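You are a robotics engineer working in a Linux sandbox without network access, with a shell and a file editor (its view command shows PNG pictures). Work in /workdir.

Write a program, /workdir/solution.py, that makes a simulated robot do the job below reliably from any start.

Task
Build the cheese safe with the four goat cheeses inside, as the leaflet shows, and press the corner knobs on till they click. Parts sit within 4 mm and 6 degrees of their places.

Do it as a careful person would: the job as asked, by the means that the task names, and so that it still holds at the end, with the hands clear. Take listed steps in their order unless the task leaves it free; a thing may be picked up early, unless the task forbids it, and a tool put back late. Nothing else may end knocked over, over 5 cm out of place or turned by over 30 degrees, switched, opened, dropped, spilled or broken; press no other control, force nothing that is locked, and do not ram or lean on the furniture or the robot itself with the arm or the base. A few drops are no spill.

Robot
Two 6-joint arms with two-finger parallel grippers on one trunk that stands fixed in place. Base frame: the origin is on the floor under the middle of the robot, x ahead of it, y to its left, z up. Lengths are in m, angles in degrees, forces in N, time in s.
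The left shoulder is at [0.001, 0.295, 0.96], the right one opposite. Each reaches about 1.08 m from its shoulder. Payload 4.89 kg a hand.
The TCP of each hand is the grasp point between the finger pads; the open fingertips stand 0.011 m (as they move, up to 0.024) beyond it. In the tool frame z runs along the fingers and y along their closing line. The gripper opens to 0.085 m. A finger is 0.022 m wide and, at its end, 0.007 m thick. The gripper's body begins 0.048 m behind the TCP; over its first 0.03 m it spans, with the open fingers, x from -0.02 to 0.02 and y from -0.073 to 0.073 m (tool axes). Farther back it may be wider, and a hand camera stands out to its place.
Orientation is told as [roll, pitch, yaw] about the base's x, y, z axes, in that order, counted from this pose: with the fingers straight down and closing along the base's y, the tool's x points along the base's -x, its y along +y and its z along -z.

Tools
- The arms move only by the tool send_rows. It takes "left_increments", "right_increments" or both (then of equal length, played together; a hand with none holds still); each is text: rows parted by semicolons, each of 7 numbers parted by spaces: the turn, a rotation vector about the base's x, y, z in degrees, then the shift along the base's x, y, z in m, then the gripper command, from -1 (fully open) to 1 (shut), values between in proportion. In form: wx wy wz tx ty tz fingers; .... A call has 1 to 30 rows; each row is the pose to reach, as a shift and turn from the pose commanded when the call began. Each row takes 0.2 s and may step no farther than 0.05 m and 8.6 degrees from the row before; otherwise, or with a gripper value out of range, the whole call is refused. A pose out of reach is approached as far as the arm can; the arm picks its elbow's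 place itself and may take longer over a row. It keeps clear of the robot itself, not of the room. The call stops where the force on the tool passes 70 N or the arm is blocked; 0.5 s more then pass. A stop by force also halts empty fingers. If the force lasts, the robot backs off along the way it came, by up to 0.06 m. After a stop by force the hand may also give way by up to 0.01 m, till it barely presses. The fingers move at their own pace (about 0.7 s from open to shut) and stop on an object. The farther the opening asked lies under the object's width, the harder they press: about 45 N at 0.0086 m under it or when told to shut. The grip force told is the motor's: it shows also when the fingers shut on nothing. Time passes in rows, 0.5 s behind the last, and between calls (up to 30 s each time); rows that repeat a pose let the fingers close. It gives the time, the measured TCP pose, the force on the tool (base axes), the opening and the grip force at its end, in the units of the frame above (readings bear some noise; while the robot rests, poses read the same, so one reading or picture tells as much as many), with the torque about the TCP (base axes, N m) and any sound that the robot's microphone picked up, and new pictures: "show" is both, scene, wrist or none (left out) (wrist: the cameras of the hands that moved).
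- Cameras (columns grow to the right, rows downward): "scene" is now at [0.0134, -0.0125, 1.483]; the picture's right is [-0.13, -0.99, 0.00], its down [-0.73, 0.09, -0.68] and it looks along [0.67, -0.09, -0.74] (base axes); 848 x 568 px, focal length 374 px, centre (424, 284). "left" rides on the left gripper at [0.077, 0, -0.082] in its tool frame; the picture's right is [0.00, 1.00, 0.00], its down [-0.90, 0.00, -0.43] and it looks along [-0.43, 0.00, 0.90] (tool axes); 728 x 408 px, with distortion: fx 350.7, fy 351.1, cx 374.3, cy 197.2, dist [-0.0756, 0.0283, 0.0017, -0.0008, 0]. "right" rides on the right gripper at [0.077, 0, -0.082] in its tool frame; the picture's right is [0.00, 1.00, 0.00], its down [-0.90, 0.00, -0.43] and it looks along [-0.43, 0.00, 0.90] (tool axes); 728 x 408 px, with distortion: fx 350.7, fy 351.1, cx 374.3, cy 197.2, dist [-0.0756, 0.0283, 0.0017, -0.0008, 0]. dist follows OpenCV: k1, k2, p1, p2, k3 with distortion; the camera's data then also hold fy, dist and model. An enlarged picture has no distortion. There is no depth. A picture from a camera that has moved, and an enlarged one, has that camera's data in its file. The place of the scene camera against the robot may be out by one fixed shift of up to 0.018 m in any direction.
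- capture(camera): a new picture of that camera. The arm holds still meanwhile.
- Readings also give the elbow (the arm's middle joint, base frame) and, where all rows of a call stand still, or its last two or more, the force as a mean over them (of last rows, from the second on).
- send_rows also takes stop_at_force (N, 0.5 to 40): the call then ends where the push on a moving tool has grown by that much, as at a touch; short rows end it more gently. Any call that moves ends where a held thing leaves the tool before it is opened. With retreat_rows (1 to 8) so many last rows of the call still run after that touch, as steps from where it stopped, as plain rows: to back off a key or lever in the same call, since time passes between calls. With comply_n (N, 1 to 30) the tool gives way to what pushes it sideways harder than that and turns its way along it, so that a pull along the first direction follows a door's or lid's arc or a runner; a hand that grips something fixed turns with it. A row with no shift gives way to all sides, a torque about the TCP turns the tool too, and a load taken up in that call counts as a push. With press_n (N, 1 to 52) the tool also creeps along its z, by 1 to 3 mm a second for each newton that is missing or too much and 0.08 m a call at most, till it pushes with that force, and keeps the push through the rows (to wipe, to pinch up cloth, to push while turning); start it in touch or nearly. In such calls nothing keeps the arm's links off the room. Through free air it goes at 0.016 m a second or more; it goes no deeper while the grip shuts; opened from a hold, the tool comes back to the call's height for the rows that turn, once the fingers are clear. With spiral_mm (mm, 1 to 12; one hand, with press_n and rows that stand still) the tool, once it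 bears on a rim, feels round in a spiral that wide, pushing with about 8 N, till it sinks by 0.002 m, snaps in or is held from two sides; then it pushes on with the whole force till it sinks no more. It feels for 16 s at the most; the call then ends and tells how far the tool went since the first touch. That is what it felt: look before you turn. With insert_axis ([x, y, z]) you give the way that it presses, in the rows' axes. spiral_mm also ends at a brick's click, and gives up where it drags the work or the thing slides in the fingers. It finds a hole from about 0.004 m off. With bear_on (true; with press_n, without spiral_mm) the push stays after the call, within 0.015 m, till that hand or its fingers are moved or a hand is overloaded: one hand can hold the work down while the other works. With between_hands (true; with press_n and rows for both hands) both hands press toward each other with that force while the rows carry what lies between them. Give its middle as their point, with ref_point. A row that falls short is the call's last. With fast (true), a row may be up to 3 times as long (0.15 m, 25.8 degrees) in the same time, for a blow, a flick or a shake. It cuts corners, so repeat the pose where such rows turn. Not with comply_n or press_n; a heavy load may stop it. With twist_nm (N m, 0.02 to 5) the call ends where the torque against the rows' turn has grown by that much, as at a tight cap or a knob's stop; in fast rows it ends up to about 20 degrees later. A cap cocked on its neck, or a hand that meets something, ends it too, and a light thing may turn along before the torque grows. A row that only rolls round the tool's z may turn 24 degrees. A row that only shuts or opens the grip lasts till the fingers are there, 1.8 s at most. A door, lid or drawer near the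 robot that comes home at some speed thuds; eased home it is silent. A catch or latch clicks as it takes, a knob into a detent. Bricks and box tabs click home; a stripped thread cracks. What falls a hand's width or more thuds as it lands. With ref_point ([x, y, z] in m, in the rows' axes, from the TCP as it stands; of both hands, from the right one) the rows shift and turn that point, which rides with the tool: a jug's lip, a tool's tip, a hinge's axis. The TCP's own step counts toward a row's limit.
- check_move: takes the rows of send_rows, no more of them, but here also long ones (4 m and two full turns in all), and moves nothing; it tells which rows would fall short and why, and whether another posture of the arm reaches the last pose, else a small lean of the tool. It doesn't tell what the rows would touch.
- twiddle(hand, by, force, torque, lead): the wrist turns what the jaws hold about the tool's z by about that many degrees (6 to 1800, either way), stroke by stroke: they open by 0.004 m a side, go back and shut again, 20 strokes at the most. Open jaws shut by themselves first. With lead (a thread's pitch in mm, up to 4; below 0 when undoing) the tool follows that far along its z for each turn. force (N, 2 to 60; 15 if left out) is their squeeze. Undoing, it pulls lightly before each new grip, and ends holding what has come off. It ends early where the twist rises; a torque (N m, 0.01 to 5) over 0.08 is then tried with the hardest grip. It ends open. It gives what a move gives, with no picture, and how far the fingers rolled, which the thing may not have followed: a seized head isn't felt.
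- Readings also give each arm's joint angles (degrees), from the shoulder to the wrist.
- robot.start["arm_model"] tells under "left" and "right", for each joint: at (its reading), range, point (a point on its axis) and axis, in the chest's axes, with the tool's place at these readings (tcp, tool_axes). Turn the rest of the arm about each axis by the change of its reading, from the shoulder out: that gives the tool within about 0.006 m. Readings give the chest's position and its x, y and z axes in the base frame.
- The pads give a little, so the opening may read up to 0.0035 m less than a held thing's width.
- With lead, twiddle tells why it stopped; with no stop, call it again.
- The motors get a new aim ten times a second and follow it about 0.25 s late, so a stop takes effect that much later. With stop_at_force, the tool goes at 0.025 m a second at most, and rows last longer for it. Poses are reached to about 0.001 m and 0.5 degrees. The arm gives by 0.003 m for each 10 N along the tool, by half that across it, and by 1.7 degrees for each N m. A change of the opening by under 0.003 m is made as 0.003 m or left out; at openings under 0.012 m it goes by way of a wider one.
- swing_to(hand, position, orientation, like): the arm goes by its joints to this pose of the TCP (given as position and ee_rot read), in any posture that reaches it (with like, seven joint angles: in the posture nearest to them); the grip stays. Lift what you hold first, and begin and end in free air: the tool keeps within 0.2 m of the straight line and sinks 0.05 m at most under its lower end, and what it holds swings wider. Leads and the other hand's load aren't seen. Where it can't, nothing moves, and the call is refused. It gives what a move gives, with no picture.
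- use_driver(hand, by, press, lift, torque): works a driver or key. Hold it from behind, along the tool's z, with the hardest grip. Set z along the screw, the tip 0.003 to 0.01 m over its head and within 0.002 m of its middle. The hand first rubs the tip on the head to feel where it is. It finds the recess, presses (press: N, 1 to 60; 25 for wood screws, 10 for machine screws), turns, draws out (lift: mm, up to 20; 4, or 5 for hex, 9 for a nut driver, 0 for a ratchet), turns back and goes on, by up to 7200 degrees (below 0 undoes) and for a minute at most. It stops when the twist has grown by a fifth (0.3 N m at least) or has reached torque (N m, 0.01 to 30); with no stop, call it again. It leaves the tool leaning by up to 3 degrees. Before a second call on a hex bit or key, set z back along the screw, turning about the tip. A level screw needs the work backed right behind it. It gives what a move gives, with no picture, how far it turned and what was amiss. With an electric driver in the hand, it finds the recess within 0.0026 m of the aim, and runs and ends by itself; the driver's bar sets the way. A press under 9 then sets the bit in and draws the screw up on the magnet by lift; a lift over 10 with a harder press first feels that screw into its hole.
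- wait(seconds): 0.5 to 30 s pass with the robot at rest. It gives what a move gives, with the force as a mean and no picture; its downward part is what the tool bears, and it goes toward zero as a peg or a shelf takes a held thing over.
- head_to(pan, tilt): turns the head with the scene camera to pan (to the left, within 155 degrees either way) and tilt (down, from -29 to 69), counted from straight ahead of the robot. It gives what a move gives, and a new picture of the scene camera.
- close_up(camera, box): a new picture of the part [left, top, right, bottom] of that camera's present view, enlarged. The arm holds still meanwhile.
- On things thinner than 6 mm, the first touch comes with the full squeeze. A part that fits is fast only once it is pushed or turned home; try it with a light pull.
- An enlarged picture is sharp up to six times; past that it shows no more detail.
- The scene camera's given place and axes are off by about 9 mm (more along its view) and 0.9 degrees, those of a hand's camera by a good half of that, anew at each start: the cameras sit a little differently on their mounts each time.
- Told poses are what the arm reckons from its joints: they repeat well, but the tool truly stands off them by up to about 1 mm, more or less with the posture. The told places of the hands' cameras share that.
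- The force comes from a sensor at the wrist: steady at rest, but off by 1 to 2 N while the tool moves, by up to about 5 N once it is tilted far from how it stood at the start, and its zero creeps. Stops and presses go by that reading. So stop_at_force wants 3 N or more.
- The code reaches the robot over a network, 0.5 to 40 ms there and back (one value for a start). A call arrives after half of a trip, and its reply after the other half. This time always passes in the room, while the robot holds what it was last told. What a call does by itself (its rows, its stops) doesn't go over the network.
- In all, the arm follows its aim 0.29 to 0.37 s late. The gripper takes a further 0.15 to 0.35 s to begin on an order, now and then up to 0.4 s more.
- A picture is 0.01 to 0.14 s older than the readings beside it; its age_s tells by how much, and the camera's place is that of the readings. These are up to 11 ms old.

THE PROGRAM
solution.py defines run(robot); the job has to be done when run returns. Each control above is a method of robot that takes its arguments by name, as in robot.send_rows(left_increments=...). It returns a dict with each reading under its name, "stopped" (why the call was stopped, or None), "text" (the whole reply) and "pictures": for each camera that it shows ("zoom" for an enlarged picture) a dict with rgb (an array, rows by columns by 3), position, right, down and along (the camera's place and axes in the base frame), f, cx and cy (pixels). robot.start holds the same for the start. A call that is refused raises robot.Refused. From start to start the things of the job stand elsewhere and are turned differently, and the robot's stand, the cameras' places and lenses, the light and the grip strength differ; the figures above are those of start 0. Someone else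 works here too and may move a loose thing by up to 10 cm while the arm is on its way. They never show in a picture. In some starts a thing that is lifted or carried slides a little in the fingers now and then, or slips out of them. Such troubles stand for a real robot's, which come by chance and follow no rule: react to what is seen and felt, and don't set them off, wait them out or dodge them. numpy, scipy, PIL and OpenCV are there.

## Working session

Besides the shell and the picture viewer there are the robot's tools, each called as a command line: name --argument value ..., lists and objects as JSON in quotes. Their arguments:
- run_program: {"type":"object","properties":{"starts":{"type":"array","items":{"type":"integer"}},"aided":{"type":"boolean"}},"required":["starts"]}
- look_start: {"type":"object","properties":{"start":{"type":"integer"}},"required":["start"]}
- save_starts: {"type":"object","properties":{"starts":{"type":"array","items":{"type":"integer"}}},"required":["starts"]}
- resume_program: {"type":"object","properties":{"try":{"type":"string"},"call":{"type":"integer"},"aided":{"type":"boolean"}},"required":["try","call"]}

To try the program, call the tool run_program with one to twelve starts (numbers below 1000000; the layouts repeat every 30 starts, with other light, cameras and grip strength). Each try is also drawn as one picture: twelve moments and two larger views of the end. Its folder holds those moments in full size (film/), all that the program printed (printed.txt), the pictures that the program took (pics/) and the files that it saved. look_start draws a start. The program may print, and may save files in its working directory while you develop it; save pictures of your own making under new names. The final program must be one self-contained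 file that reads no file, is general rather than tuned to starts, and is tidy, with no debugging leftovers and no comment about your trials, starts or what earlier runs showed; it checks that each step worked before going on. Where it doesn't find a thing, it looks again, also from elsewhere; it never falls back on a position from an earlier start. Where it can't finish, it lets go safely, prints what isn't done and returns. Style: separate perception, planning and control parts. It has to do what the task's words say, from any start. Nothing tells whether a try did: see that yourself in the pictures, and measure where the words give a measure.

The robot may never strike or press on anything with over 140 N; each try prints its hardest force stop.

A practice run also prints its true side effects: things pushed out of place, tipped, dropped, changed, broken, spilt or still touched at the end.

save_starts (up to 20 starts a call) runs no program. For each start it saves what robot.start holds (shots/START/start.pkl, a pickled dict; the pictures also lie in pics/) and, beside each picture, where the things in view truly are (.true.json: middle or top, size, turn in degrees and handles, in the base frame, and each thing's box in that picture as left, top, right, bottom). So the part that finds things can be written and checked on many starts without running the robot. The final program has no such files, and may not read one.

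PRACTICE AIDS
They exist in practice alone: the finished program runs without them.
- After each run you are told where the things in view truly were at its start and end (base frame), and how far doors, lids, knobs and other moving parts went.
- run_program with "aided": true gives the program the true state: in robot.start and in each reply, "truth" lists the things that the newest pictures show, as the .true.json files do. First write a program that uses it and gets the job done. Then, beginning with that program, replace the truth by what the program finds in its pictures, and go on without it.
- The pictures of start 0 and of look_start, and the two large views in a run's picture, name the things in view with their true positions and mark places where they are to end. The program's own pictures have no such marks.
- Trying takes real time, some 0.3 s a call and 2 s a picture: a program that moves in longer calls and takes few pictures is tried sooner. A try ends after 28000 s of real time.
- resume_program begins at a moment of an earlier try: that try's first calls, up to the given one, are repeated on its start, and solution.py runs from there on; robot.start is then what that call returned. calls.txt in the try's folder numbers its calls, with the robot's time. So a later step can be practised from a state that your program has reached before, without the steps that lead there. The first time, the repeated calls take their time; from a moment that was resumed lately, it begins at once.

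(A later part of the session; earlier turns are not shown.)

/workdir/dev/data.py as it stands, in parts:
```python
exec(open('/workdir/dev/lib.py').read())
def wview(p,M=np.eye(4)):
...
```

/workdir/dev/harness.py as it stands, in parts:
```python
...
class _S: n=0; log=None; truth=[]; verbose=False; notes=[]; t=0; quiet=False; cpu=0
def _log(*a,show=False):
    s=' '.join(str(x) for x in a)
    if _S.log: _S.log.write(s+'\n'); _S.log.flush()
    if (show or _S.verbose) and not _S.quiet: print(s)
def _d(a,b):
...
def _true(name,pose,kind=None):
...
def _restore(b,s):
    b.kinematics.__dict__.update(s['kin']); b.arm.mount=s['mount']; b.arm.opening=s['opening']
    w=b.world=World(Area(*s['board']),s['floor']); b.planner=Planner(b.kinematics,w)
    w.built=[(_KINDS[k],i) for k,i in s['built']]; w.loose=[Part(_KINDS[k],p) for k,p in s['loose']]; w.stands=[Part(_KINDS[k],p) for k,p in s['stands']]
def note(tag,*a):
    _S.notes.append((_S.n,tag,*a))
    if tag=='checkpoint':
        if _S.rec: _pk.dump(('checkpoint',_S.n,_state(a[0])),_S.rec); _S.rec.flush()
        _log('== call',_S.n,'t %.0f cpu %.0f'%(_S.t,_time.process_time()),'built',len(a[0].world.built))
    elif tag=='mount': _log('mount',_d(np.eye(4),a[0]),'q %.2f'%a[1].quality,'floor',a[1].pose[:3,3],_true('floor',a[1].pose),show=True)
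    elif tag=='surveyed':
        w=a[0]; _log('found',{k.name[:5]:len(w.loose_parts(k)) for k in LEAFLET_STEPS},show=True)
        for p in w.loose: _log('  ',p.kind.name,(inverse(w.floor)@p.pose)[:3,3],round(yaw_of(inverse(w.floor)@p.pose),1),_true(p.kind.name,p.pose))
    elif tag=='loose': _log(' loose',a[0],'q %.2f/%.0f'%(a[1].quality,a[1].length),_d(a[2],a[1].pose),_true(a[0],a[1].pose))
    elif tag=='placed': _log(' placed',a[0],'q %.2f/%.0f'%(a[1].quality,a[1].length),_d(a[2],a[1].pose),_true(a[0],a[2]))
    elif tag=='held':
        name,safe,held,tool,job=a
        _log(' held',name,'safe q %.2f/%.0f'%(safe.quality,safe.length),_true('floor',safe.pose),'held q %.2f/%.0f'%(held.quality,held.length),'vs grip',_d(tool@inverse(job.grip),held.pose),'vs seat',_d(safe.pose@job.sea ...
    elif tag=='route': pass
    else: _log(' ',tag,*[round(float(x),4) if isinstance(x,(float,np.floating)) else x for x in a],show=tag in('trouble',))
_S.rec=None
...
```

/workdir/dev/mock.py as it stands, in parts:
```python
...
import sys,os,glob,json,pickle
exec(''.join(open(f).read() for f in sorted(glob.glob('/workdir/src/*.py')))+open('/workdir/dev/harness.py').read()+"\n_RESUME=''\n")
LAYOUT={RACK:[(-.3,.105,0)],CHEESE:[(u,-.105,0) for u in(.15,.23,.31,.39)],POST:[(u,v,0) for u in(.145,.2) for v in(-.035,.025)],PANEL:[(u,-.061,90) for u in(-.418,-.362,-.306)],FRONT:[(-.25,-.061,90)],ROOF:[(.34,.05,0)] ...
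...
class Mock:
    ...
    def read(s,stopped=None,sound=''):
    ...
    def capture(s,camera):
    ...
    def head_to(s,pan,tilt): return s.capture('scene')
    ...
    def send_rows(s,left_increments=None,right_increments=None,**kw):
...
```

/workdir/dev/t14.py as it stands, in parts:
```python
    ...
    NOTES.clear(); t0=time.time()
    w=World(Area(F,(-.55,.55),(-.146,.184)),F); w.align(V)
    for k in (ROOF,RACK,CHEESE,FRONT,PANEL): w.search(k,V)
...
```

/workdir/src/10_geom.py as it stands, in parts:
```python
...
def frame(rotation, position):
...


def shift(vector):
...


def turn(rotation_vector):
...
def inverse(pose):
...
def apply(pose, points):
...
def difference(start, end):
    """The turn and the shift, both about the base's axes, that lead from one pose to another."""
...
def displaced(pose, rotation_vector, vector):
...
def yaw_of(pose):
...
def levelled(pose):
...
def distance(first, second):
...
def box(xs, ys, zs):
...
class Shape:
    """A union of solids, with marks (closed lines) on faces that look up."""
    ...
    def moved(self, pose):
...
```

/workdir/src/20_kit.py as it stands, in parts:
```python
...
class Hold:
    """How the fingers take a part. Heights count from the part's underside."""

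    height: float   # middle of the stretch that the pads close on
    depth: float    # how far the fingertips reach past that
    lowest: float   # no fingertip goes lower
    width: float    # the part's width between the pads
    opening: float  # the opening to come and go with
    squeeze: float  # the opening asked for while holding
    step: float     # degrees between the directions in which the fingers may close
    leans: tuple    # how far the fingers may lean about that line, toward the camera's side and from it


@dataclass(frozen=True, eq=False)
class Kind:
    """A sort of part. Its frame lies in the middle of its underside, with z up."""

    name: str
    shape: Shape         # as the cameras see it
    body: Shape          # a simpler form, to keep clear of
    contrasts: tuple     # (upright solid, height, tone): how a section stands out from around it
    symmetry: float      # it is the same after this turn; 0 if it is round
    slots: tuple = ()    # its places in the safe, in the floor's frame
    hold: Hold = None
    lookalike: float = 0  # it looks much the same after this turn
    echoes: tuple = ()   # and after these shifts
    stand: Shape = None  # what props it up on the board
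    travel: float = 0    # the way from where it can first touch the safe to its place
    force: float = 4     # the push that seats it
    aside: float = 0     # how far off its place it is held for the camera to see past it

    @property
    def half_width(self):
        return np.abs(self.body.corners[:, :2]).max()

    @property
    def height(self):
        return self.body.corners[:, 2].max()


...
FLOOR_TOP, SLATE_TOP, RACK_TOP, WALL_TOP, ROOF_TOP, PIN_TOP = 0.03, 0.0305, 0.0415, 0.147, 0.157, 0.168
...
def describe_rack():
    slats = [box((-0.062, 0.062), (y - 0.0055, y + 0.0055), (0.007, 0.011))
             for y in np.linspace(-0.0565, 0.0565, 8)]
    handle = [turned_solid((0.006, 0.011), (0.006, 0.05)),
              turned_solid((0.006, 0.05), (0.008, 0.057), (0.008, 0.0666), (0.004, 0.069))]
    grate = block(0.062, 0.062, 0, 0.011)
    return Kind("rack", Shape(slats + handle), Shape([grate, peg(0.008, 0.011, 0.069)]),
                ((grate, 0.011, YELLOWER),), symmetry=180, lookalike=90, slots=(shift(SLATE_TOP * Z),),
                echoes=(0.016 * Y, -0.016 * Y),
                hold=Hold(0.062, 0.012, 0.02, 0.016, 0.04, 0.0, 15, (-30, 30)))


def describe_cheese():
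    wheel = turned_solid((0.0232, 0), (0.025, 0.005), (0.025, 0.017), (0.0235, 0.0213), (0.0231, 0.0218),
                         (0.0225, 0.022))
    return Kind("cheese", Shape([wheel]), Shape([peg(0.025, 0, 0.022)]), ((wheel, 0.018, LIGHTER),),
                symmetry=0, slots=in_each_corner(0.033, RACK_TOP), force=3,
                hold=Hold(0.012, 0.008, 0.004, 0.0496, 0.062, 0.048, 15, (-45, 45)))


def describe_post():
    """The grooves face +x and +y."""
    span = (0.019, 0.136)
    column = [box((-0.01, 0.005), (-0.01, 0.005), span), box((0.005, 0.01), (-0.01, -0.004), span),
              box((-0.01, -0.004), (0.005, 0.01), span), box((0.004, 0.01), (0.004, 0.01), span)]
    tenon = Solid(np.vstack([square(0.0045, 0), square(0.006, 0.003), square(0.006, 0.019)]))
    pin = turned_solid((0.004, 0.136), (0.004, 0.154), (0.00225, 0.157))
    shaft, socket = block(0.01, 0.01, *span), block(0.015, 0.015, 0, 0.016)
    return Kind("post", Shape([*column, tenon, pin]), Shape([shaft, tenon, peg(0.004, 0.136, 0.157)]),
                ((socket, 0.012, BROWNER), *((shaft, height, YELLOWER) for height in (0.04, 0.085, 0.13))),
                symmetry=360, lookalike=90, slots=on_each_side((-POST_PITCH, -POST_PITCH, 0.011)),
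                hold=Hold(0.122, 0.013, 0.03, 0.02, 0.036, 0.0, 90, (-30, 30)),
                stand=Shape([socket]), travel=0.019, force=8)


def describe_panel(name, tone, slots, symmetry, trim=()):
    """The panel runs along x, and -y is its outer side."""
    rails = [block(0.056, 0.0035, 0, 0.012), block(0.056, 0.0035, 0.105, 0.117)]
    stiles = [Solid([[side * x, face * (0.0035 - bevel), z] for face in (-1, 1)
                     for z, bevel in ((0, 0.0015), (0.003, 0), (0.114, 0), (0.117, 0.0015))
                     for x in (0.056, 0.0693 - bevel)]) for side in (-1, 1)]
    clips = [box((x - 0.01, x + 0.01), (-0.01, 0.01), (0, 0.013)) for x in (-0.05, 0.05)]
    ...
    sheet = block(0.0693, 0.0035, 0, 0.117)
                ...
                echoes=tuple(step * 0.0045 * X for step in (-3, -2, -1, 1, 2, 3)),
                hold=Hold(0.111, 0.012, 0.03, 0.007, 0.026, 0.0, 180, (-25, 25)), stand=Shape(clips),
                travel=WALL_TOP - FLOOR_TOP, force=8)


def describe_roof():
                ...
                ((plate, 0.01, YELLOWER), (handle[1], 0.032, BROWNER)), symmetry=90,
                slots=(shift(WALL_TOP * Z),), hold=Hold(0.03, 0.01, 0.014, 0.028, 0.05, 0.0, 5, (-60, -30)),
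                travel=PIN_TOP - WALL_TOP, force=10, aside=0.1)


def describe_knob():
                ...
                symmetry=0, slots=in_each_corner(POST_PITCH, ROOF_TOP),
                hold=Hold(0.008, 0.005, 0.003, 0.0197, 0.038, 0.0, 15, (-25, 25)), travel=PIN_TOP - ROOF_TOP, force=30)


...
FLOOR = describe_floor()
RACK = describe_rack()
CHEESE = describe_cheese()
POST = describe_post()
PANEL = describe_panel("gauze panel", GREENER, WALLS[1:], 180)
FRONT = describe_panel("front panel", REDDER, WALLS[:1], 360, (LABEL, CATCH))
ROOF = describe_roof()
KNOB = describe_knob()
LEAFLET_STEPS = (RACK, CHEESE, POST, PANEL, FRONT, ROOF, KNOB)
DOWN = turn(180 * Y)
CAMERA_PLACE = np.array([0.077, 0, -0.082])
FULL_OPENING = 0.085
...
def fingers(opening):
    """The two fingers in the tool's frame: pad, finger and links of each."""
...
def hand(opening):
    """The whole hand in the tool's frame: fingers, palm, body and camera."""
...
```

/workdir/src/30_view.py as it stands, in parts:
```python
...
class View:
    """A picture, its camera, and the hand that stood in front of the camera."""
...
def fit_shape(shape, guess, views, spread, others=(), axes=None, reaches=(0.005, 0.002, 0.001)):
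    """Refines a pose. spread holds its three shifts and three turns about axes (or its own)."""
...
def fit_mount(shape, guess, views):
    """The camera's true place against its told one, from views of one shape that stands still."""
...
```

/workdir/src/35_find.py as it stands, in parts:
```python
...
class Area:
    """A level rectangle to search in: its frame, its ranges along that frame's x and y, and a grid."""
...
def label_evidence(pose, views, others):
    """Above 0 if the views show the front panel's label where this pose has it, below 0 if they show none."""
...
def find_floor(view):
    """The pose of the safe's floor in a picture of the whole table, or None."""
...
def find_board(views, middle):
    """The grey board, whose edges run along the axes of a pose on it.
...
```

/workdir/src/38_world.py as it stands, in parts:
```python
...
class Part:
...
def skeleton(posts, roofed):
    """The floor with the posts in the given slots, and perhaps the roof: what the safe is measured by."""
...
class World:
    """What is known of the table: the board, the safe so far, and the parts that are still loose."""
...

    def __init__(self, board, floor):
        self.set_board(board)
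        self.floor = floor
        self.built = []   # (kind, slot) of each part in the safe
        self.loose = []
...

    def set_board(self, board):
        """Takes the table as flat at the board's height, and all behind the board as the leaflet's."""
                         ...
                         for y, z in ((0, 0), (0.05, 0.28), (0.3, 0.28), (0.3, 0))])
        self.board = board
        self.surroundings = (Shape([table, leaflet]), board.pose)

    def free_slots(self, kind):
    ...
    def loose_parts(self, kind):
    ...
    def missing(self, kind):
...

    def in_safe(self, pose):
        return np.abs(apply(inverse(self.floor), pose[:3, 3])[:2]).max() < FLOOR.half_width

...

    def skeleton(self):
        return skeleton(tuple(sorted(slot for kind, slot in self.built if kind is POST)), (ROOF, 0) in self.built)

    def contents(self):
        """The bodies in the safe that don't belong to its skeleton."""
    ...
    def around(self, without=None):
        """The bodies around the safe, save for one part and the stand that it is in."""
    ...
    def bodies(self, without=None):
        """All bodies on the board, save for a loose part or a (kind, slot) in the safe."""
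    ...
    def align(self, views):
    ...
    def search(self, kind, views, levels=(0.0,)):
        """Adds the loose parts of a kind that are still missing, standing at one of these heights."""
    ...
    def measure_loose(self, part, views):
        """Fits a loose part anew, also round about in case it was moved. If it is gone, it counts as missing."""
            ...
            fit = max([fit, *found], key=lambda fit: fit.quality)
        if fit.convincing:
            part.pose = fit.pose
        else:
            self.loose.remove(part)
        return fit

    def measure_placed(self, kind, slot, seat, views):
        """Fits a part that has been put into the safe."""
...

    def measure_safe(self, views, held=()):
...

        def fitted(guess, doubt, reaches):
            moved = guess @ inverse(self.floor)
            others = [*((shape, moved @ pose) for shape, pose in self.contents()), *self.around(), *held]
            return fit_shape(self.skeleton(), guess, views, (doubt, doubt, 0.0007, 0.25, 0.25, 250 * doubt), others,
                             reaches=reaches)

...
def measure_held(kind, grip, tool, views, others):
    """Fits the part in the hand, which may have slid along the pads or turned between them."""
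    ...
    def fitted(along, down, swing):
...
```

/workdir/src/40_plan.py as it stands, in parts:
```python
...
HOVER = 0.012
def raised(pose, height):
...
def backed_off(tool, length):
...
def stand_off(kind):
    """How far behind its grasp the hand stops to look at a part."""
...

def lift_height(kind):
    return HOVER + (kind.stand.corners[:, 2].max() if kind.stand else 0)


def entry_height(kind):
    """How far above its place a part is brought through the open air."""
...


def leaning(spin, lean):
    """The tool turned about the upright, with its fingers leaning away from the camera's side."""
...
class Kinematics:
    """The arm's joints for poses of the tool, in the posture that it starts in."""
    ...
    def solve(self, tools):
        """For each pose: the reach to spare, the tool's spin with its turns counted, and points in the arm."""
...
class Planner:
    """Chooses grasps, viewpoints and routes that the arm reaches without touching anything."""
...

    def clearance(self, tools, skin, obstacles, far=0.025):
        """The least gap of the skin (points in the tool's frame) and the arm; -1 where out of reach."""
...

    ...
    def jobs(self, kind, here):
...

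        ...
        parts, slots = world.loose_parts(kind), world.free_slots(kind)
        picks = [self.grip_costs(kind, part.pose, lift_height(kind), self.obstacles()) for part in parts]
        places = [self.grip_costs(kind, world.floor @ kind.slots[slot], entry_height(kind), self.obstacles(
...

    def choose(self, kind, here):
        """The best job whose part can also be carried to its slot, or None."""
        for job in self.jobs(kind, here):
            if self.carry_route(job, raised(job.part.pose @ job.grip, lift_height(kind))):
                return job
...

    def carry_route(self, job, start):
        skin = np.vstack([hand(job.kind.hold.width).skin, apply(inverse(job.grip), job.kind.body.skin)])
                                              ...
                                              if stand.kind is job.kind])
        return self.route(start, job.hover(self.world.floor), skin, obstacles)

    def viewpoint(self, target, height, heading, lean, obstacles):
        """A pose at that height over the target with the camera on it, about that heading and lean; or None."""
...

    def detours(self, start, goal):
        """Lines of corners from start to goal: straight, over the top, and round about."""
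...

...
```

```bash
cd /workdir; cat > src/50_arm.py <<'E'


# ======================================================================================
# Control
# ======================================================================================

class Mishap(Exception):
    """A step went wrong; the text says how."""


def steps(start, goal, length=0.049):
    """The poses of a straight move, no farther apart than a row may be."""
    rotation, vector = difference(start, goal)
    count = int(np.ceil(max(np.linalg.norm(vector) / length, np.linalg.norm(rotation) / 8.5, 0.5)))
    return [displaced(start, rotation * share, vector * share) for share in np.arange(1, count + 1) / count]


def nearest_on(line, pose):
    """The pose on a line of poses that is nearest to this one."""
    options = []
    for start, end in zip(line, line[1:]):
        rotation, vector = difference(start, end)
        share = np.clip((pose - start)[:3, 3] @ vector / max(vector @ vector, 1e-12), 0, 1)
        options.append(displaced(start, share * rotation, share * vector))
    return min(options, key=lambda option: distance(option, pose))


class Arm:
    """One arm with its gripper and its camera."""

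    CALL_ROWS = 30

    def __init__(self, robot, side):
        self.robot = robot
        self.side = side
        self.readings = robot.start
        self.aim = self.pose  # the commanded pose, which rows count from
        self.opening = FULL_OPENING
        self.mount = np.eye(4)
        self.clicks = 0

    def reading(self, name):
        return self.readings[f"{self.side}_{name}"]

    @property
    def pose(self):
        rotation = Rotation.from_euler("xyz", self.reading("ee_rot"), degrees=True)
        return frame(rotation.as_matrix(), self.reading("position")) @ DOWN

    @property
    def width(self):
        return self.reading("gripper_width")

    def holds(self, kind, force=1.0):
        return abs(self.width - kind.hold.width) < 0.003 and self.reading("gripper_force") > force

    def play(self, *poses, **options):
        """Moves through the poses, and tells whether that went without a stop."""
        rows = [row for a, b in zip([self.aim, *poses], poses) for row in steps(a, b)]
        fingers_command = 1 - 2 * self.opening / FULL_OPENING
        start = self.aim
        for first in range(0, len(rows), self.CALL_ROWS):
            batch = rows[first:first + self.CALL_ROWS]
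            text = ";".join(" ".join(f"{value:.5f}" for value in np.r_[(*difference(start, row), fingers_command)])
                            for row in batch)
            self.readings = self.robot.send_rows(**{f"{self.side}_increments": text}, **options)
            self.clicks += "click" in self.readings["text"].lower()
            if self.readings["stopped"]:
                self._reckon_aim(nearest_on([start, *batch], self.pose))
                return False
            start = batch[-1]
        self._reckon_aim(start)
        return True

    def _reckon_aim(self, expected):
        """The joints stick a little, so small misses are taken over only in part."""
        rotation, vector = difference(expected, self.pose)
        share = 0.25 if np.linalg.norm(vector) < 0.003 and np.linalg.norm(rotation) < 1.5 else 1
        self.aim = displaced(expected, share * rotation, share * vector)

    def move(self, *poses):
        """Moves through the poses, in what should be free air."""
        for way in (poses, poses[-1:]):
            if not self.play(*way):
                raise Mishap(f"the arm was {self.readings['stopped']}")
            if distance(self.pose, poses[-1]) < 0.003:
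                return
        raise Mishap("the arm fell short of its aim")

    def push_down(self, goal, force):
        """Goes over the goal and down to it and beyond, until something bears that force."""
        self.play(raised(goal, self.aim[2, 3] - goal[2, 3]), raised(goal, -0.004 - 0.0005 * force),
                  stop_at_force=force)
        return self.pose[2, 3] - goal[2, 3]

    def set_opening(self, opening):
        self.opening = opening
        self.play(self.aim)

    def look(self):
        picture = self.robot.capture(camera=self.side)["pictures"][self.side]
        return View(picture, self.mount, [(fingers(round(self.width, 3)), self.pose)])


E
cat > src/60_build.py <<'E'
class Builder:
    """Carries out the leaflet's steps, and checks each."""

    PARKED = shift((0.45, 0.35, 1.1)) @ DOWN
    # Places along the board, with the camera's heading and lean, from which it is overlooked.
    STATIONS = ((0.03, 30, 10), (0.28, 60, 10), (0.12, 135, 0), (-0.15, 165, 0), (-0.31, 105, 0))
    MORE_STATIONS = ((-0.3, 45, 10), (-0.1, 20, 10), (0.2, 10, 10), (0.4, 45, 20), (0, 90, 0))
    SEARCH_ORDER = (ROOF, RACK, CHEESE, FRONT, PANEL, POST, KNOB)
    # For each new look at a part that hasn't gone in: where around its place it is tried.
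    PROBES = (((0, 0),), ((0, 0), (1.5, 0), (-1.5, 0), (0, 1.5), (0, -1.5)),
              ((0, 0), (1.7, 1.7), (-1.7, -1.7), (1.7, -1.7), (-1.7, 1.7), (3, 0), (-3, 0), (0, 3), (0, -3)),
              ((0, 0),))
    PATIENCE = 8  # mishaps with one kind of part

    def __init__(self, robot):
        self.robot = robot
        self.arm = Arm(robot, "right")
        self.kinematics = Kinematics(robot.start, "right")
        self.world = self.planner = None
        self.job = None  # the job whose part is between the fingers

    def build(self):
        Arm(self.robot, "left").move(self.PARKED)
        self.survey()
        for kind in LEAFLET_STEPS:
            self.fill(kind)
        self.review(KNOB)
        self.fill(KNOB)

    def unfinished(self):
        """The parts that aren't in their places, in words."""
        counts = [(kind, len(self.world.free_slots(kind) if self.world else kind.slots)) for kind in LEAFLET_STEPS]
        return ", ".join(f"{count} x {kind.name}" for kind, count in counts if count)

    def fill(self, kind):
        """Puts in all the parts of one kind."""
        mishaps = 0
        while self.world.free_slots(kind):
            note("checkpoint", self)
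            try:
                self.pick(kind)
                self.place(self.job)
            except Mishap as mishap:
                mishaps += 1
                self.let_go()
                if mishaps > self.PATIENCE:
                    raise
                print(f"Trying again: {mishap}.")
                note("mishap", str(mishap))
                self.review(kind)

    # ---- Looking ----

    def find_work(self):
        """The board, roughly, from the head's camera."""
        for direction in (None, (0, 45), (-30, 45), (30, 45)):
            reply = (self.robot.capture(camera="scene") if direction is None
                     else self.robot.head_to(pan=direction[0], tilt=direction[1]))
            view = View(reply["pictures"]["scene"])
            floor = find_floor(view)
            if floor is not None:
                return find_board([view], floor)
        raise Mishap("the safe's floor wasn't found")

    def travel(self, goal, opening, obstacles):
        route = self.planner.route(self.arm.aim, goal, hand(max(opening, self.arm.opening)).skin, obstacles)
        if route is None:
            raise Mishap("there is no free way for the hand")
        self.arm.opening = opening
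        self.arm.move(*route)

    def overlook(self, along, heading, lean):
        """A view of the board at this place along it, from above whatever is missing and may stand there."""
        board, obstacles = self.world.board, self.planner.obstacles(extra=self.world.unknown())
        goal = self.planner.viewpoint(apply(board.pose, along * X), yaw_of(board.pose) + heading, lean, obstacles)
        if goal is None:
            raise Mishap("the board can't be overlooked")
        self.travel(goal, FULL_OPENING, obstacles)
        return self.arm.look()

    def calibrate(self, views):
        """Measures the safe's floor, and by it the true place of the hand's camera."""
        for view in views:
            floor = find_floor(view)
            if floor is not None:
                self.arm.mount, fit = fit_mount(FLOOR.shape, floor, views)
                note("mount", self.arm.mount, fit)
                if fit.convincing:
                    return levelled(fit.pose)
        raise Mishap("the safe's floor couldn't be measured from near by")

    def survey(self):
        """Finds the board, the safe's floor and all the parts."""
        self.world = world = World(self.find_work())
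        self.planner = Planner(self.kinematics, world)
        views = [self.overlook(*station) for station in self.STATIONS]
        world.set_board(find_board(views, self.calibrate(views)))
        for station in (*self.MORE_STATIONS, None):
            for kind in self.SEARCH_ORDER:
                if kind in (ROOF, POST):
                    world.align(views)
                world.search(kind, views)
            if world.read_label(views) and not world.unknown() or station is None:
                break
            views.append(self.overlook(*station))
        note("surveyed", world)

    def look_for(self, kind):
        """Finds the missing parts of a kind: from where the hand is, then from the nearest stations."""
        world = self.world
        along = apply(inverse(world.board.pose), self.arm.pose[:3, 3])[0]
        views = [self.arm.look()]
        for station in sorted(self.STATIONS + self.MORE_STATIONS, key=lambda station: abs(station[0] - along)):
            world.align(views[-1:])
            world.search(kind, views[-3:], world.levels(kind))
            if not world.missing(kind) and (kind is not FRONT or world.read_label(views)):
                return
            views.append(self.overlook(*station))
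        raise Mishap(f"a {kind.name} isn't to be found")

    def review(self, kind):
        """Looks from above at where the safe stands, and at which parts of this kind are in it."""
        for heading in (60, 120, 15):
            along = apply(inverse(self.world.board.pose), self.world.floor[:3, 3])[0]
            views = [self.overlook(along, heading, 0)]
            fit = self.world.measure_safe(views)
            if fit.convincing:
                self.world.take_stock(kind, fit.pose, views)
                return
        raise Mishap("the safe isn't to be found")

    # ---- Taking a part ----

    def pick(self, kind):
        """Closes the fingers on a loose part of this kind, and makes it the job in hand."""
        arm, world = self.arm, self.world
        for _ in range(8):
            if world.missing(kind):
                self.look_for(kind)
            job = self.planner.choose(kind, arm.aim)
            if job is None:
                raise Mishap(f"no {kind.name} can be reached")
            expected = job.part.pose
            self.travel(backed_off(expected @ job.grip, stand_off(kind)), kind.hold.opening, self.planner.obstacles())
            fit = world.measure_loose(job.part, [arm.look()])
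            note("loose", kind.name, fit, expected)
            if fit.convincing and distance(expected, fit.pose) < 0.006 and abs(yaw_of(inverse(expected) @ fit.pose)) < 8:
                if self.grasp(job):
                    self.job = job
                    return
                self.release(kind, backed_off(fit.pose @ job.grip, stand_off(kind)))
                fit = world.measure_loose(job.part, [arm.look()])
                note("loose", kind.name, fit, expected)
        raise Mishap(f"no {kind.name} could be taken")

    def grasp(self, job):
        """Goes down round the part and closes the fingers; tells whether they hold it."""
        arm, kind = self.arm, job.kind
        grasp = job.part.pose @ job.grip
        if not arm.play(backed_off(grasp, stand_off(kind) - 0.02), grasp, stop_at_force=4):
            return False
        for squeeze in kind.hold.squeezes:
            if arm.opening != kind.hold.opening:
                arm.set_opening(kind.hold.opening)
            arm.set_opening(squeeze)
            if arm.holds(kind, force=2.5):
                rotation, vector = difference(np.eye(4), inverse(grasp) @ arm.pose)
                job.grip = job.grip @ displaced(np.eye(4), rotation * Y, vector * (X + Z))
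                return True
        return False

    def release(self, kind, goal=None):
        """Opens the fingers and draws the hand back along them."""
        arm = self.arm
        arm.opening, self.job = kind.hold.opening, None
        arm.move(arm.aim, *steps(arm.aim, backed_off(arm.aim, stand_off(kind)) if goal is None else goal, 0.025))

    def let_go(self):
        """Frees the hand; a part that it still holds is set down where it came from."""
        arm, job = self.arm, self.job
        if job is None:
            return
        if not arm.holds(job.kind):
            self.job = None
            self.world.lose(job.part)
            arm.set_opening(job.kind.hold.opening)
            return
        back = job.part.pose @ job.grip
        try:
            self.carry(job, raised(back, self.planner.lift(job.part)))
            self.lower(job, back, self.planner.lift(job.part) - HOVER, self.PROBES[1])
        except Mishap:
            arm.push_down(raised(arm.aim, back[2, 3] - arm.aim[2, 3]), 3)
            self.world.lose(job.part)
        self.release(job.kind)

    # ---- Putting it in ----

    def place(self, job):
        """Carries the part in hand to its slot, puts it in, and checks that it sits there."""
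        arm, world, kind = self.arm, self.world, job.kind
        self.carry(job, job.hover(world.floor))
        for probes in self.PROBES:
            seated = self.line_up(job)
            if self.lower(job, seated, kind.travel, probes if kind.travel else probes[:1]) and self.seat(job, seated):
                break
            arm.move(*steps(arm.aim, raised(seated, entry_height(kind)), 0.01), job.hover(world.floor))
        else:
            raise Mishap(f"the {kind.name} doesn't go in")
        world.lose(job.part)
        world.built.append((kind, job.slot))
        self.release(kind)
        views = [arm.look()]
        fit = world.measure_safe(views)
        world.take_stock(kind, fit.pose if fit.convincing else world.floor, views)
        if (kind, job.slot) not in world.built:
            raise Mishap(f"the {kind.name} didn't stay in its place")

    def carry(self, job, goal):
        """Lifts the part clear of what it stands in, and takes it to the goal."""
        arm = self.arm
        for _ in range(3):
            stands_at = arm.aim @ inverse(job.grip)
            lifted = raised(arm.aim, self.planner.lift(Part(job.kind, stands_at)))
            route = self.planner.carry_route(job, lifted, goal)
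            if route is None:
                raise Mishap(f"there is no free way for the {job.kind.name}")
            if arm.play(*steps(arm.aim, lifted, 0.008), lifted, *route, goal):
                return
            self.check_grip(job, arm.look())
        raise Mishap(f"the arm was {arm.readings['stopped']}")

    def check_grip(self, job, view):
        """Makes sure that the part is still in the hand, and measures how it sits there."""
        if not self.arm.holds(job.kind):
            raise Mishap(f"the {job.kind.name} has slipped out of the fingers")
        tool = self.arm.pose
        fit = measure_held(job.kind, job.grip, tool, [view], self.world.bodies(job.part))
        note("held", job, fit, tool, self.world)
        if fit.convincing:
            job.grip = inverse(fit.pose) @ tool

    def line_up(self, job):
        """Holds the part over its place by what the camera shows of both. Returns the tool's pose at the seat."""
        arm, world = self.arm, self.world
        for _ in range(4):
            view = arm.look()
            self.check_grip(job, view)
            safe = world.measure_safe([view], job.part, [(job.kind.body, arm.pose @ inverse(job.grip))])
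            note("safe", safe, job, arm.pose)
            if not safe.convincing:
                raise Mishap("the safe isn't where it was")
            hover = job.hover(safe.pose)
            rotation, vector = difference(arm.pose, hover)
            if np.linalg.norm(vector) < 0.005 and np.linalg.norm(rotation) < 2:
                break
            self.carry(job, hover)
        return safe.pose @ job.seat @ job.grip

    def lower(self, job, seated, travel, probes):
        """Lowers the part at each probe (mm aside) in turn; tells whether it got past the rim of its place."""
        arm, kind = self.arm, job.kind
        if np.linalg.norm((arm.aim - seated)[:2, 3]) > 0.01:
            arm.move(raised(seated, arm.aim[2, 3] - seated[2, 3]))
        for probe in probes:
            gap = arm.push_down(shift(self.world.floor[:3, :2] @ probe / 1000) @ seated, kind.force)
            note("gap", kind.name, probe, gap)
            if not arm.holds(kind):
                raise Mishap(f"the {kind.name} has slipped out of the fingers")
            if gap < max(travel - 0.004, 0.0025):
                return True
            arm.move(raised(arm.aim, 0.006))
        return False

    def seat(self, job, seated):
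        """Presses the part home where it needs that, and tells whether it is there."""
        arm, kind = self.arm, job.kind
        gap, clicks = arm.pose[2, 3] - seated[2, 3], arm.clicks
        if kind is KNOB or kind.travel and gap > 0.001:
            gap = arm.push_down(raised(arm.aim, seated[2, 3] - arm.aim[2, 3]), kind.press)
            note("pressed", kind.name, gap, arm.clicks - clicks)
        return gap < 0.0025


def run(robot):
    builder = Builder(robot)
    try:
        builder.build()
    except Mishap as mishap:
        print(f"Stopped because {mishap}. Not in place: {builder.unfinished() or 'nothing that is known of'}.")
    else:
        print("The cheese safe is built.")
E
python - <<'E'
s=open('/workdir/src/20_kit.py').read()
s=s.replace("    squeeze: float  # the opening asked for while holding\n","")
s=s.replace("""toward the camera's side and from it
""","""toward the camera's side and from it
    squeezes: tuple = (0.0,)  # the openings to ask for, in turn, until the grip is firm enough
""")
s=s.replace("0.016, 0.04, 0.0, 15","0.016, 0.04, 15").replace("0.062, 0.048, 15, (-45, 45))","0.062, 15, (-45, 45), (0.048, 0.0474, 0.0468))").replace("0.036, 0.0, 90","0.036, 90").replace("0.026, 0.0, 180","0.026, 180").replace("0.05, 0.0, 5,","0.05, 5,").replace("0.038, 0.0, 15","0.038, 15")
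s=s.replace("    force: float = 4     # the push that seats it\n","    force: float = 4     # the push with which it is put in\n    press: float = 18    # the push that takes it home where it sticks\n")
s=s.replace("force=10, aside=0.1","force=12, aside=0.1").replace("force=30)","force=12, press=36)")
open('/workdir/src/20_kit.py','w').write(s)

s=open('/workdir/src/38_world.py').read()
s=s.replace('''    def __init__(self, board, floor):
        self.set_board(board)
        self.floor = floor
''','''    def __init__(self, board):
        self.set_board(board)
''')
s=s.replace('''        self.board = board
''','''        self.board, self.floor = board, board.pose.copy()
''')
a=s.index('    def in_safe('); b=s.index('    def skeleton(self)')
s=s[:a]+'''    def lose(self, part):
        self.loose = [other for other in self.loose if other is not part]

    def unknown(self):
        """The room over the board in which a missing part may stand, as a list of bodies."""
        heights = [kind.height for kind in LEAFLET_STEPS if self.missing(kind)]
        return [(Shape([box(self.board.xs, self.board.ys, (0, max(heights)))]), self.board.pose)] if heights else []

    def levels(self, kind):
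        """The heights over the board of the tops that a stray part may stand on."""
        tops = (FLOOR_TOP, RACK_TOP, ROOF_TOP - WALL_TOP) if self.free_slots(ROOF) else (ROOF_TOP,)
        return (0.0, -self.BOARD_THICKNESS, *(() if kind.stand else tops))

'''+s[b:]
s=s.replace('''        if fit.convincing:
            part.pose = fit.pose
        else:
            self.loose.remove(part)
        return fit
''','''        if fit.convincing and (part.kind is not FRONT or abs(yaw_of(inverse(part.pose) @ fit.pose)) < 60):
            part.pose = fit.pose
        else:
            self.lose(part)
        return fit

    def read_label(self, views):
        """Turns the loose front panel the way that its label shows; tells whether the views show that."""
        for part in self.loose_parts(FRONT):
            poses = part.pose, part.pose @ turn(180 * Z)
            evidence = [label_evidence(pose, views, self.bodies(part)) for pose in poses]
            note("label", evidence)
            part.pose = poses[np.argmax(evidence)]
            return max(evidence) > 0.05
        return False
''')
a=s.index('    def measure_placed('); b=s.index('        def fitted(guess')
s=s[:a]+'''    def take_stock(self, kind, floor, views):
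        """Checks the slots of a kind against the views. A part that is off its place counts as loose."""
        spread = (0.003, 0.003, 0.0015, 0.5, 0.5, 2 * bool(kind.symmetry))
        for slot, seat in enumerate(kind.slots):
            filled = (kind, slot) in self.built
            if not filled and not self.missing(kind):
                continue
            fit = fit_shape(kind.shape, floor @ seat, views, spread, self.bodies((kind, slot)),
                            reaches=(0.006, 0.003, 0.0015, 0.001))
            note("placed", kind.name, fit, floor @ seat, slot)
            if fit.length < 3000 * kind.shape.radius or 0.4 < fit.quality < 0.7:
                continue
            rotation, vector = difference(floor @ seat, fit.pose)
            sits = fit.convincing and np.linalg.norm(vector) < 0.003 and np.linalg.norm(rotation) < 4
            self.built = [entry for entry in self.built if entry != (kind, slot)]
            if sits and (filled or kind is not KNOB):
                self.built.append((kind, slot))
            elif fit.convincing:
                self.loose.append(Part(kind, levelled(fit.pose)))

    def measure_safe(self, views, taken_up=None, held=()):
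        """Fits the safe, also round about in case it was moved.

        The pose's slight tilt is the wrist's, and holds for these views alone.
        """

'''+s[b:]
s=s.replace("for shape, pose in self.contents()), *self.around(), *held]","for shape, pose in self.contents()),\n                      *self.around(taken_up), *held]")
open('/workdir/src/38_world.py','w').write(s)

s=open('/workdir/src/40_plan.py').read()
a=s.index('def lift_height('); b=s.index('def entry_height(')
s=s[:a]+s[b:]
s=s.replace('''    def clearance(self, tools''','''    def lift(self, part):
        """How far a part has to be raised to get clear of the safe, its stand or the board."""
        kind, place = part.kind, apply(inverse(self.world.floor), part.pose[:3, 3])
        if np.abs(place[:2]).max() < FLOOR.half_width:
            return max(0, kind.slots[0][2, 3] + entry_height(kind) - place[2] - 0.003)
        return max(0, HOVER + (kind.stand.corners[:, 2].max() if kind.stand else 0) - place[2])

    def clearance(self, tools''')
s=s.replace("part.pose, lift_height(kind), self.obstacles())","part.pose, self.lift(part), self.obstacles())")
s=s.replace("            if self.carry_route(job, raised(job.part.pose @ job.grip, lift_height(kind))):","            lifted = raised(job.part.pose @ job.grip, self.lift(job.part))\n            if self.carry_route(job, lifted, job.hover(self.world.floor)):")
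s=s.replace("def carry_route(self, job, start):","def carry_route(self, job, start, goal):").replace("return self.route(start, job.hover(self.world.floor), skin, obstacles)","return self.route(start, goal, skin, obstacles)")
a=s.index('    def viewpoint('); b=s.index('    def detours(')
s=s[:a]+'''    def viewpoint(self, target, heading, lean, obstacles):
        """A pose high over the target with the camera on it, at about that heading and lean; or None."""
        swings, tilts, heights = np.array(list(itertools.product(
            np.arange(-180, 180, 15), np.arange(-20, 41, 10), (0.3, 0.27, 0.24)))).T
        tools = np.array([leaning(heading + swing, tilt) for swing, tilt in zip(swings, tilts)])
        cameras, sights = tools[:, :3, :3] @ CAMERA_PLACE, tools[:, :3, :3] @ turn(-17 * Y)[:3, 2]
        tools[:, :3, 3] = target - cameras + sights * ((heights + cameras[:, 2]) / sights[:, 2])[:, None]
        gaps = self.clearance(tools, hand(FULL_OPENING).skin, obstacles)
        usable = (gaps > 0.02) & (self.kinematics.solve(tools)[0] > 0.015)
        costs = 0.3 * np.abs(swings) + np.abs(tilts - lean) - 300 * heights + self.IMPOSSIBLE * ~usable
        return tools[np.argmin(costs)] if usable.any() else None

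'''+s[b:]
open('/workdir/src/40_plan.py','w').write(s)

s=open('/workdir/dev/harness.py').read()
s=s.replace("w=b.world=World(Area(*s['board']),s['floor']);","w=b.world=World(Area(*s['board'])); w.floor=s['floor'];")
a=s.index("    elif tag=='placed'"); b=s.index("    elif tag=='route'")
s=s[:a]+'''    elif tag=='placed': _log(' placed',a[0],a[3],'q %.2f/%.0f'%(a[1].quality,a[1].length),_d(a[2],a[1].pose),_true(a[0],a[2]))
    elif tag=='held':
        job,held,tool,w=a; name=job.kind.name
        _log(' held',name,'q %.2f/%.0f'%(held.quality,held.length),'vs grip',_d(tool@inverse(job.grip),held.pose),_true(name,held.pose))
    elif tag=='safe':
        safe,job,tool=a
        _log(' safe q %.2f/%.0f'%(safe.quality,safe.length),_true('floor',safe.pose),'part vs seat',_d(safe.pose@job.seat,tool@inverse(job.grip)))
'''+s[b:]
s=s.replace("show=tag in('trouble',)","show=False")
open('/workdir/dev/harness.py','w').write(s)
s=open('/workdir/dev/lib.py').read()
s=s.replace("World(Area(F,(-.55,.55),(-.146,.184)),F)","World(Area(F,(-.55,.55),(-.146,.184)))"); open('/workdir/dev/lib.py','w').write(s)
s=open('/workdir/dev/t14.py').read()
s=s.replace("World(Area(F,(-.55,.55),(-.146,.184)),F)","World(Area(F,(-.55,.55),(-.146,.184)))"); open('/workdir/dev/t14.py','w').write(s)
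E
time python dev/mock.py 0; cut -c1-200 /tmp/mock/log.txt | grep -v "   #" | head -90
```

```text
  board [0.0, 0.7]
mount (0.8 2.7 1.3 mm; -0.3 0.3 0.1) q 0.99 floor [ 0.805  -0.263   0.7416] err(0.0 0.0 -0.4; yaw 90.1 tilt 0)
  board [0.0, 0.81]
  found front panel 0.5011 0.8559 3196.2563
  found gauze panel 0.5373 0.9061 1289.1545
  found gauze panel 0.5041 0.8977 1203.2774
  found gauze panel 0.5834 0.7185 906.0
  found roof 0.5787 0.8277 3056.0461
  found rack 0.825 0.8095 7220.3655
  found cheese 0.8783 0.9848 396.0
  found cheese 0.8705 0.9885 261.0
  found cheese 0.8613 0.9878 246.0
  found cheese 0.8873 0.9417 360.0
  found post 0.3901 0.8649 1710.0
  found post 0.3501 0.8714 1890.0
  found post 0.3102 0.8998 1617.0
  found post 0.2313 0.9214 1413.0
  found knob 0.9315 1.0 267.0
  found knob 0.9256 1.0 285.0
  found knob 0.9183 1.0 243.0
  found knob 0.9113 1.0 225.0
found {'rack': 1, 'chees': 4, 'post': 4, 'gauze': 3, 'front': 1, 'roof': 1, 'knob': 4}
   front panel [-0.25   -0.0607  0.0001] 90.0 err(0.0 -0.1 -0.3; yaw 0.1 tilt 0)
   gauze panel [-0.4182 -0.0603 -0.0002] 89.9 err(0.3 0.1 -0.6; yaw 0.0 tilt 0)
   gauze panel [-0.362  -0.0604  0.    ] 90.0 err(0.2 -0.0 -0.4; yaw 0.0 tilt 0)
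   gauze panel [-0.3057 -0.0739  0.0002] 89.8 err(-13.2 -0.4 -0.2; yaw -0.1 tilt 0)
   roof [0.3399 0.0496 0.0001] 0.0 err(-0.2 -0.0 -0.3; yaw 0.1 tilt 0)
   rack [-0.3     0.1051 -0.0002] -0.1 err(-0.1 -0.2 -0.6; yaw -0.0 tilt 0)
   cheese [ 0.31   -0.1054 -0.0001] 0.0 err(0.1 -0.1 -0.5; yaw 0.1 tilt 0)
   cheese [ 0.1501 -0.1054 -0.0001] 0.0 err(0.2 -0.2 -0.5; yaw 0.1 tilt 0)
   cheese [ 0.3901 -0.1054 -0.0002] -0.0 err(0.2 0.1 -0.6; yaw 0.1 tilt 0)
   cheese [ 0.2295 -0.1056  0.0005] -0.0 err(-0.4 -0.4 0.1; yaw 0.1 tilt 0)
   post [0.1451 0.025  0.0001] 0.1 err(0.0 0.2 -0.3; yaw 0.2 tilt 0)
   post [ 0.1451 -0.0351  0.0002] 0.1 err(0.1 0.1 -0.2; yaw 0.1 tilt 0)
   post [ 0.2001 -0.035  -0.    ] -0.5 err(0.1 0.2 -0.4; yaw -0.4 tilt 0)
   post [ 0.2004  0.025  -0.0002] 1.2 err(0.3 0.3 -0.7; yaw 1.2 tilt 0)
   knob [-0.14   -0.0469 -0.    ] 0.0 err(0.1 -0.0 -0.4; yaw 0.1 tilt 0)
   knob [-0.14   -0.1069  0.0001] 0.0 err(0.1 -0.1 -0.3; yaw 0.1 tilt 0)
   knob [-0.1951 -0.1069  0.0002] -0.0 err(0.0 -0.1 -0.2; yaw 0.1 tilt 0)
   knob [-0.195  -0.0468  0.    ] -0.0 err(0.0 -0.0 -0.4; yaw 0.1 tilt 0)
== call 12 t 16 cpu 18 built 0
  job rack 0 0 90 0 0.0464
 loose rack q 0.88/5018 (0.3 0.4 0.2 mm; 0.0 0.0 0.1) err(0.1 0.1 -0.4; yaw 0.0 tilt 0)
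 held rack safe q 1.00/1208 err(0.1 0.1 -0.3; yaw 0.0 tilt 0) held q 0.94/5205 vs grip (0.3 0.1 0.2 mm; 0.1 -0.1 0.0) vs seat (-0.7 -0.1 12.0 mm; 0.1 0.1 0.1) err(0.1 0.1 -0.2; yaw 0.1 tilt 0)
  miss 0.0008
  gap rack 0.0
 placed rack q 0.87/4944 (0.1 0.4 0.1 mm; -0.0 -0.0 -0.1) err(0.0 -0.3 -0.4; yaw 0.1 tilt 0)
== call 24 t 28 cpu 21 built 1
  job cheese 1 0 135 0 8.7369
 loose cheese q 0.96/342 (-0.3 0.5 -0.0 mm; 0.0 0.0 0.0) err(-0.1 0.3 -0.5; yaw 0.1 tilt 0)
 held cheese safe q 1.00/1102 err(-0.1 0.2 -0.3; yaw 0.0 tilt 0) held q 1.00/432 vs grip (0.1 0.1 0.2 mm; 0.0 0.0 -0.0) vs seat (0.1 -0.2 12.0 mm; 0.0 -0.1 0.2) err(-0.1 0.3 -0.3; yaw 0.1 tilt 0)
  miss 0.0002
  gap cheese -0.0
 placed cheese q 0.99/342 (0.2 0.1 -0.0 mm; 0.0 0.0 0.0) err(-0.3 0.1 -0.4; yaw 0.4 tilt 0)
== call 36 t 41 cpu 25 built 2
  job cheese 3 0 135 0 6.5013
 loose cheese q 0.95/342 (0.4 0.5 -0.2 mm; 0.0 0.0 -0.0) err(0.0 0.1 -0.2; yaw 0.1 tilt 0)
 held cheese safe q 1.00/1054 err(-0.0 0.2 -0.2; yaw 0.0 tilt 0) held q 1.00/345 vs grip (0.0 0.2 -0.1 mm; -0.0 -0.0 0.0) vs seat (-0.2 0.1 12.1 mm; 0.0 0.2 -0.0) err(-0.1 0.3 -0.3; yaw 0.2 tilt 0)
  miss 0.0002
  gap cheese -0.0001
 placed cheese q 0.99/294 (0.4 0.0 -0.0 mm; -0.0 0.0 0.0) err(-0.5 0.3 -0.4; yaw 0.3 tilt 0)
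== call 48 t 56 cpu 41 built 3
  job cheese 2 0 45 5 16.7685
 loose cheese q 1.00/339 (0.2 0.2 -0.1 mm; 0.0 0.0 0.0) err(0.3 0.2 -0.5; yaw 0.1 tilt 0)
 held cheese safe q 1.00/1045 err(0.2 0.0 -0.2; yaw 0.0 tilt 0) held q 0.97/324 vs grip (0.1 -0.1 0.2 mm; -0.0 0.0 0.0) vs seat (-0.1 0.3 12.3 mm; 0.2 0.2 -0.1) err(0.4 0.2 -0.3; yaw 0.1 tilt 0)
  miss 0.0003
  gap cheese -0.0001
 placed cheese q 1.00/276 (0.4 -0.1 -0.0 mm; -0.0 -0.0 0.0) err(-0.1 0.2 -0.4; yaw 0.1 tilt 0)
== call 60 t 71 cpu 56 built 4
  job cheese 0 0 45 20 28.4987
 loose cheese q 0.99/330 (0.3 0.3 0.0 mm; 0.0 0.0 -0.0) err(0.5 0.4 -0.5; yaw 0.1 tilt 0)
 held cheese safe q 0.98/1769 err(0.3 0.1 -0.2; yaw 0.0 tilt 0) held q 0.97/360 vs grip (-0.0 -0.2 0.3 mm; 0.1 -0.0 -0.0) vs seat (-0.4 -0.7 12.1 mm; -0.1 -0.1 -0.2) err(0.4 0.2 -0.3; yaw -0.1 tilt 0)
  miss 0.0009
 held cheese safe q 0.98/1782 err(0.3 0.1 -0.2; yaw 0.0 tilt 0) held q 0.97/357 vs grip (0.0 0.0 -0.0 mm; -0.0 0.0 -0.0) vs seat (-0.2 0.3 11.8 mm; 0.0 0.2 0.1) err(0.4 0.2 -0.3; yaw -0.1 tilt 0)
  miss 0.0004
  gap cheese -0.0001
 placed cheese q 0.96/237 (0.3 0.4 0.1 mm; 0.0 0.0 -0.0) err(0.0 -0.3 -0.4; yaw -0.0 tilt 0)
== call 74 t 87 cpu 66 built 5
  job post 0 0 0 5 7.2788
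 loose post q 0.97/423 (0.2 -0.3 -0.0 mm; 0.0 0.0 0.0) err(0.3 -0.1 -0.3; yaw 0.2 tilt 0)
 held post safe q 1.00/1206 err(0.1 0.1 -0.4; yaw 0.1 tilt 0) held q 0.96/567 vs grip (-0.1 -0.3 0.1 mm; -0.1 0.1 -0.0) vs seat (0.5 -0.0 31.3 mm; 0.0 -0.2 0.1) err(0.2 -0.1 -0.2; yaw 0.2 tilt 0)
  miss 0.0005
  gap post 0.0002
 placed post q 0.95/387 (-0.2 -0.0 0.4 mm; 0.0 -0.0 -0.1) err(0.2 -0.1 -0.4; yaw 0.1 tilt 0)
== call 88 t 103 cpu 70 built 6
  job post 3 0 0 5 31.9354
 loose post q 0.96/384 (0.2 -0.3 0.0 mm; 0.0 0.0 0.6) err(0.3 -0.1 -0.4; yaw 0.2 tilt 0)
 held post safe q 0.98/1096 err(0.0 -0.1 -0.3; yaw 0.1 tilt 0) held q 0.96/561 vs grip (-0.1 0.0 0.1 mm; 0.1 0.0 -0.0) vs seat (-0.1 0.3 30.7 mm; 0.1 -0.1 0.2) err(0.2 -0.1 -0.2; yaw 0.1 tilt 0)
  miss 0.0004
  gap post -0.0Traceback (most recent call last):
  File "/workdir/dev/mock.py", line 13, in <module>
    PAINT={k:painted(k) for k in COL}
             ~~~~~~~^^^
  File "/workdir/dev/mock.py", line 11, in painted
    for i,m in enumerate(k.shape.marks): out.append((Solid(np.vstack([m+[0,0,1e-4],m-[0,0,1e-3]])),(50,55,60) if k is FLOOR and i==0 else DARK))
                                                     ~~~~~^^^^^^^^^^^^^^^^^^^^^^^^^^^^^^^^^^^^^^^^
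  File "<string>", line 84, in __init__
  File "scipy/spatial/_qhull.pyx", line 2492, in scipy.spatial._qhull.ConvexHull.__init__
  File "scipy/spatial/_qhull.pyx", line 356, in scipy.spatial._qhull._Qhull.__init__
scipy.spatial._qhull.QhullError: QH6013 qhull input error: input is less than 3-dimensional since all points have the same x coordinate -0.056

While executing:  | qhull i Qt
Options selected for Qhull 2020.2.r 2020/08/31:
  run-id 693442774  incidence  Qtriangulate  _pre-merge  _zero-centrum
  _max-width 0.006  Error-roundoff 1.4e-16  _one-merge 1e-15
  _near-inside 5.1e-15  Visible-distance 2.9e-16  U-max-coplanar 2.9e-16
  Width-outside 5.8e-16  _wide-facet 1.7e-15  _maxoutside 1.2e-15


real	0m0.819s
user	0m0.709s
sys	0m0.110s
```

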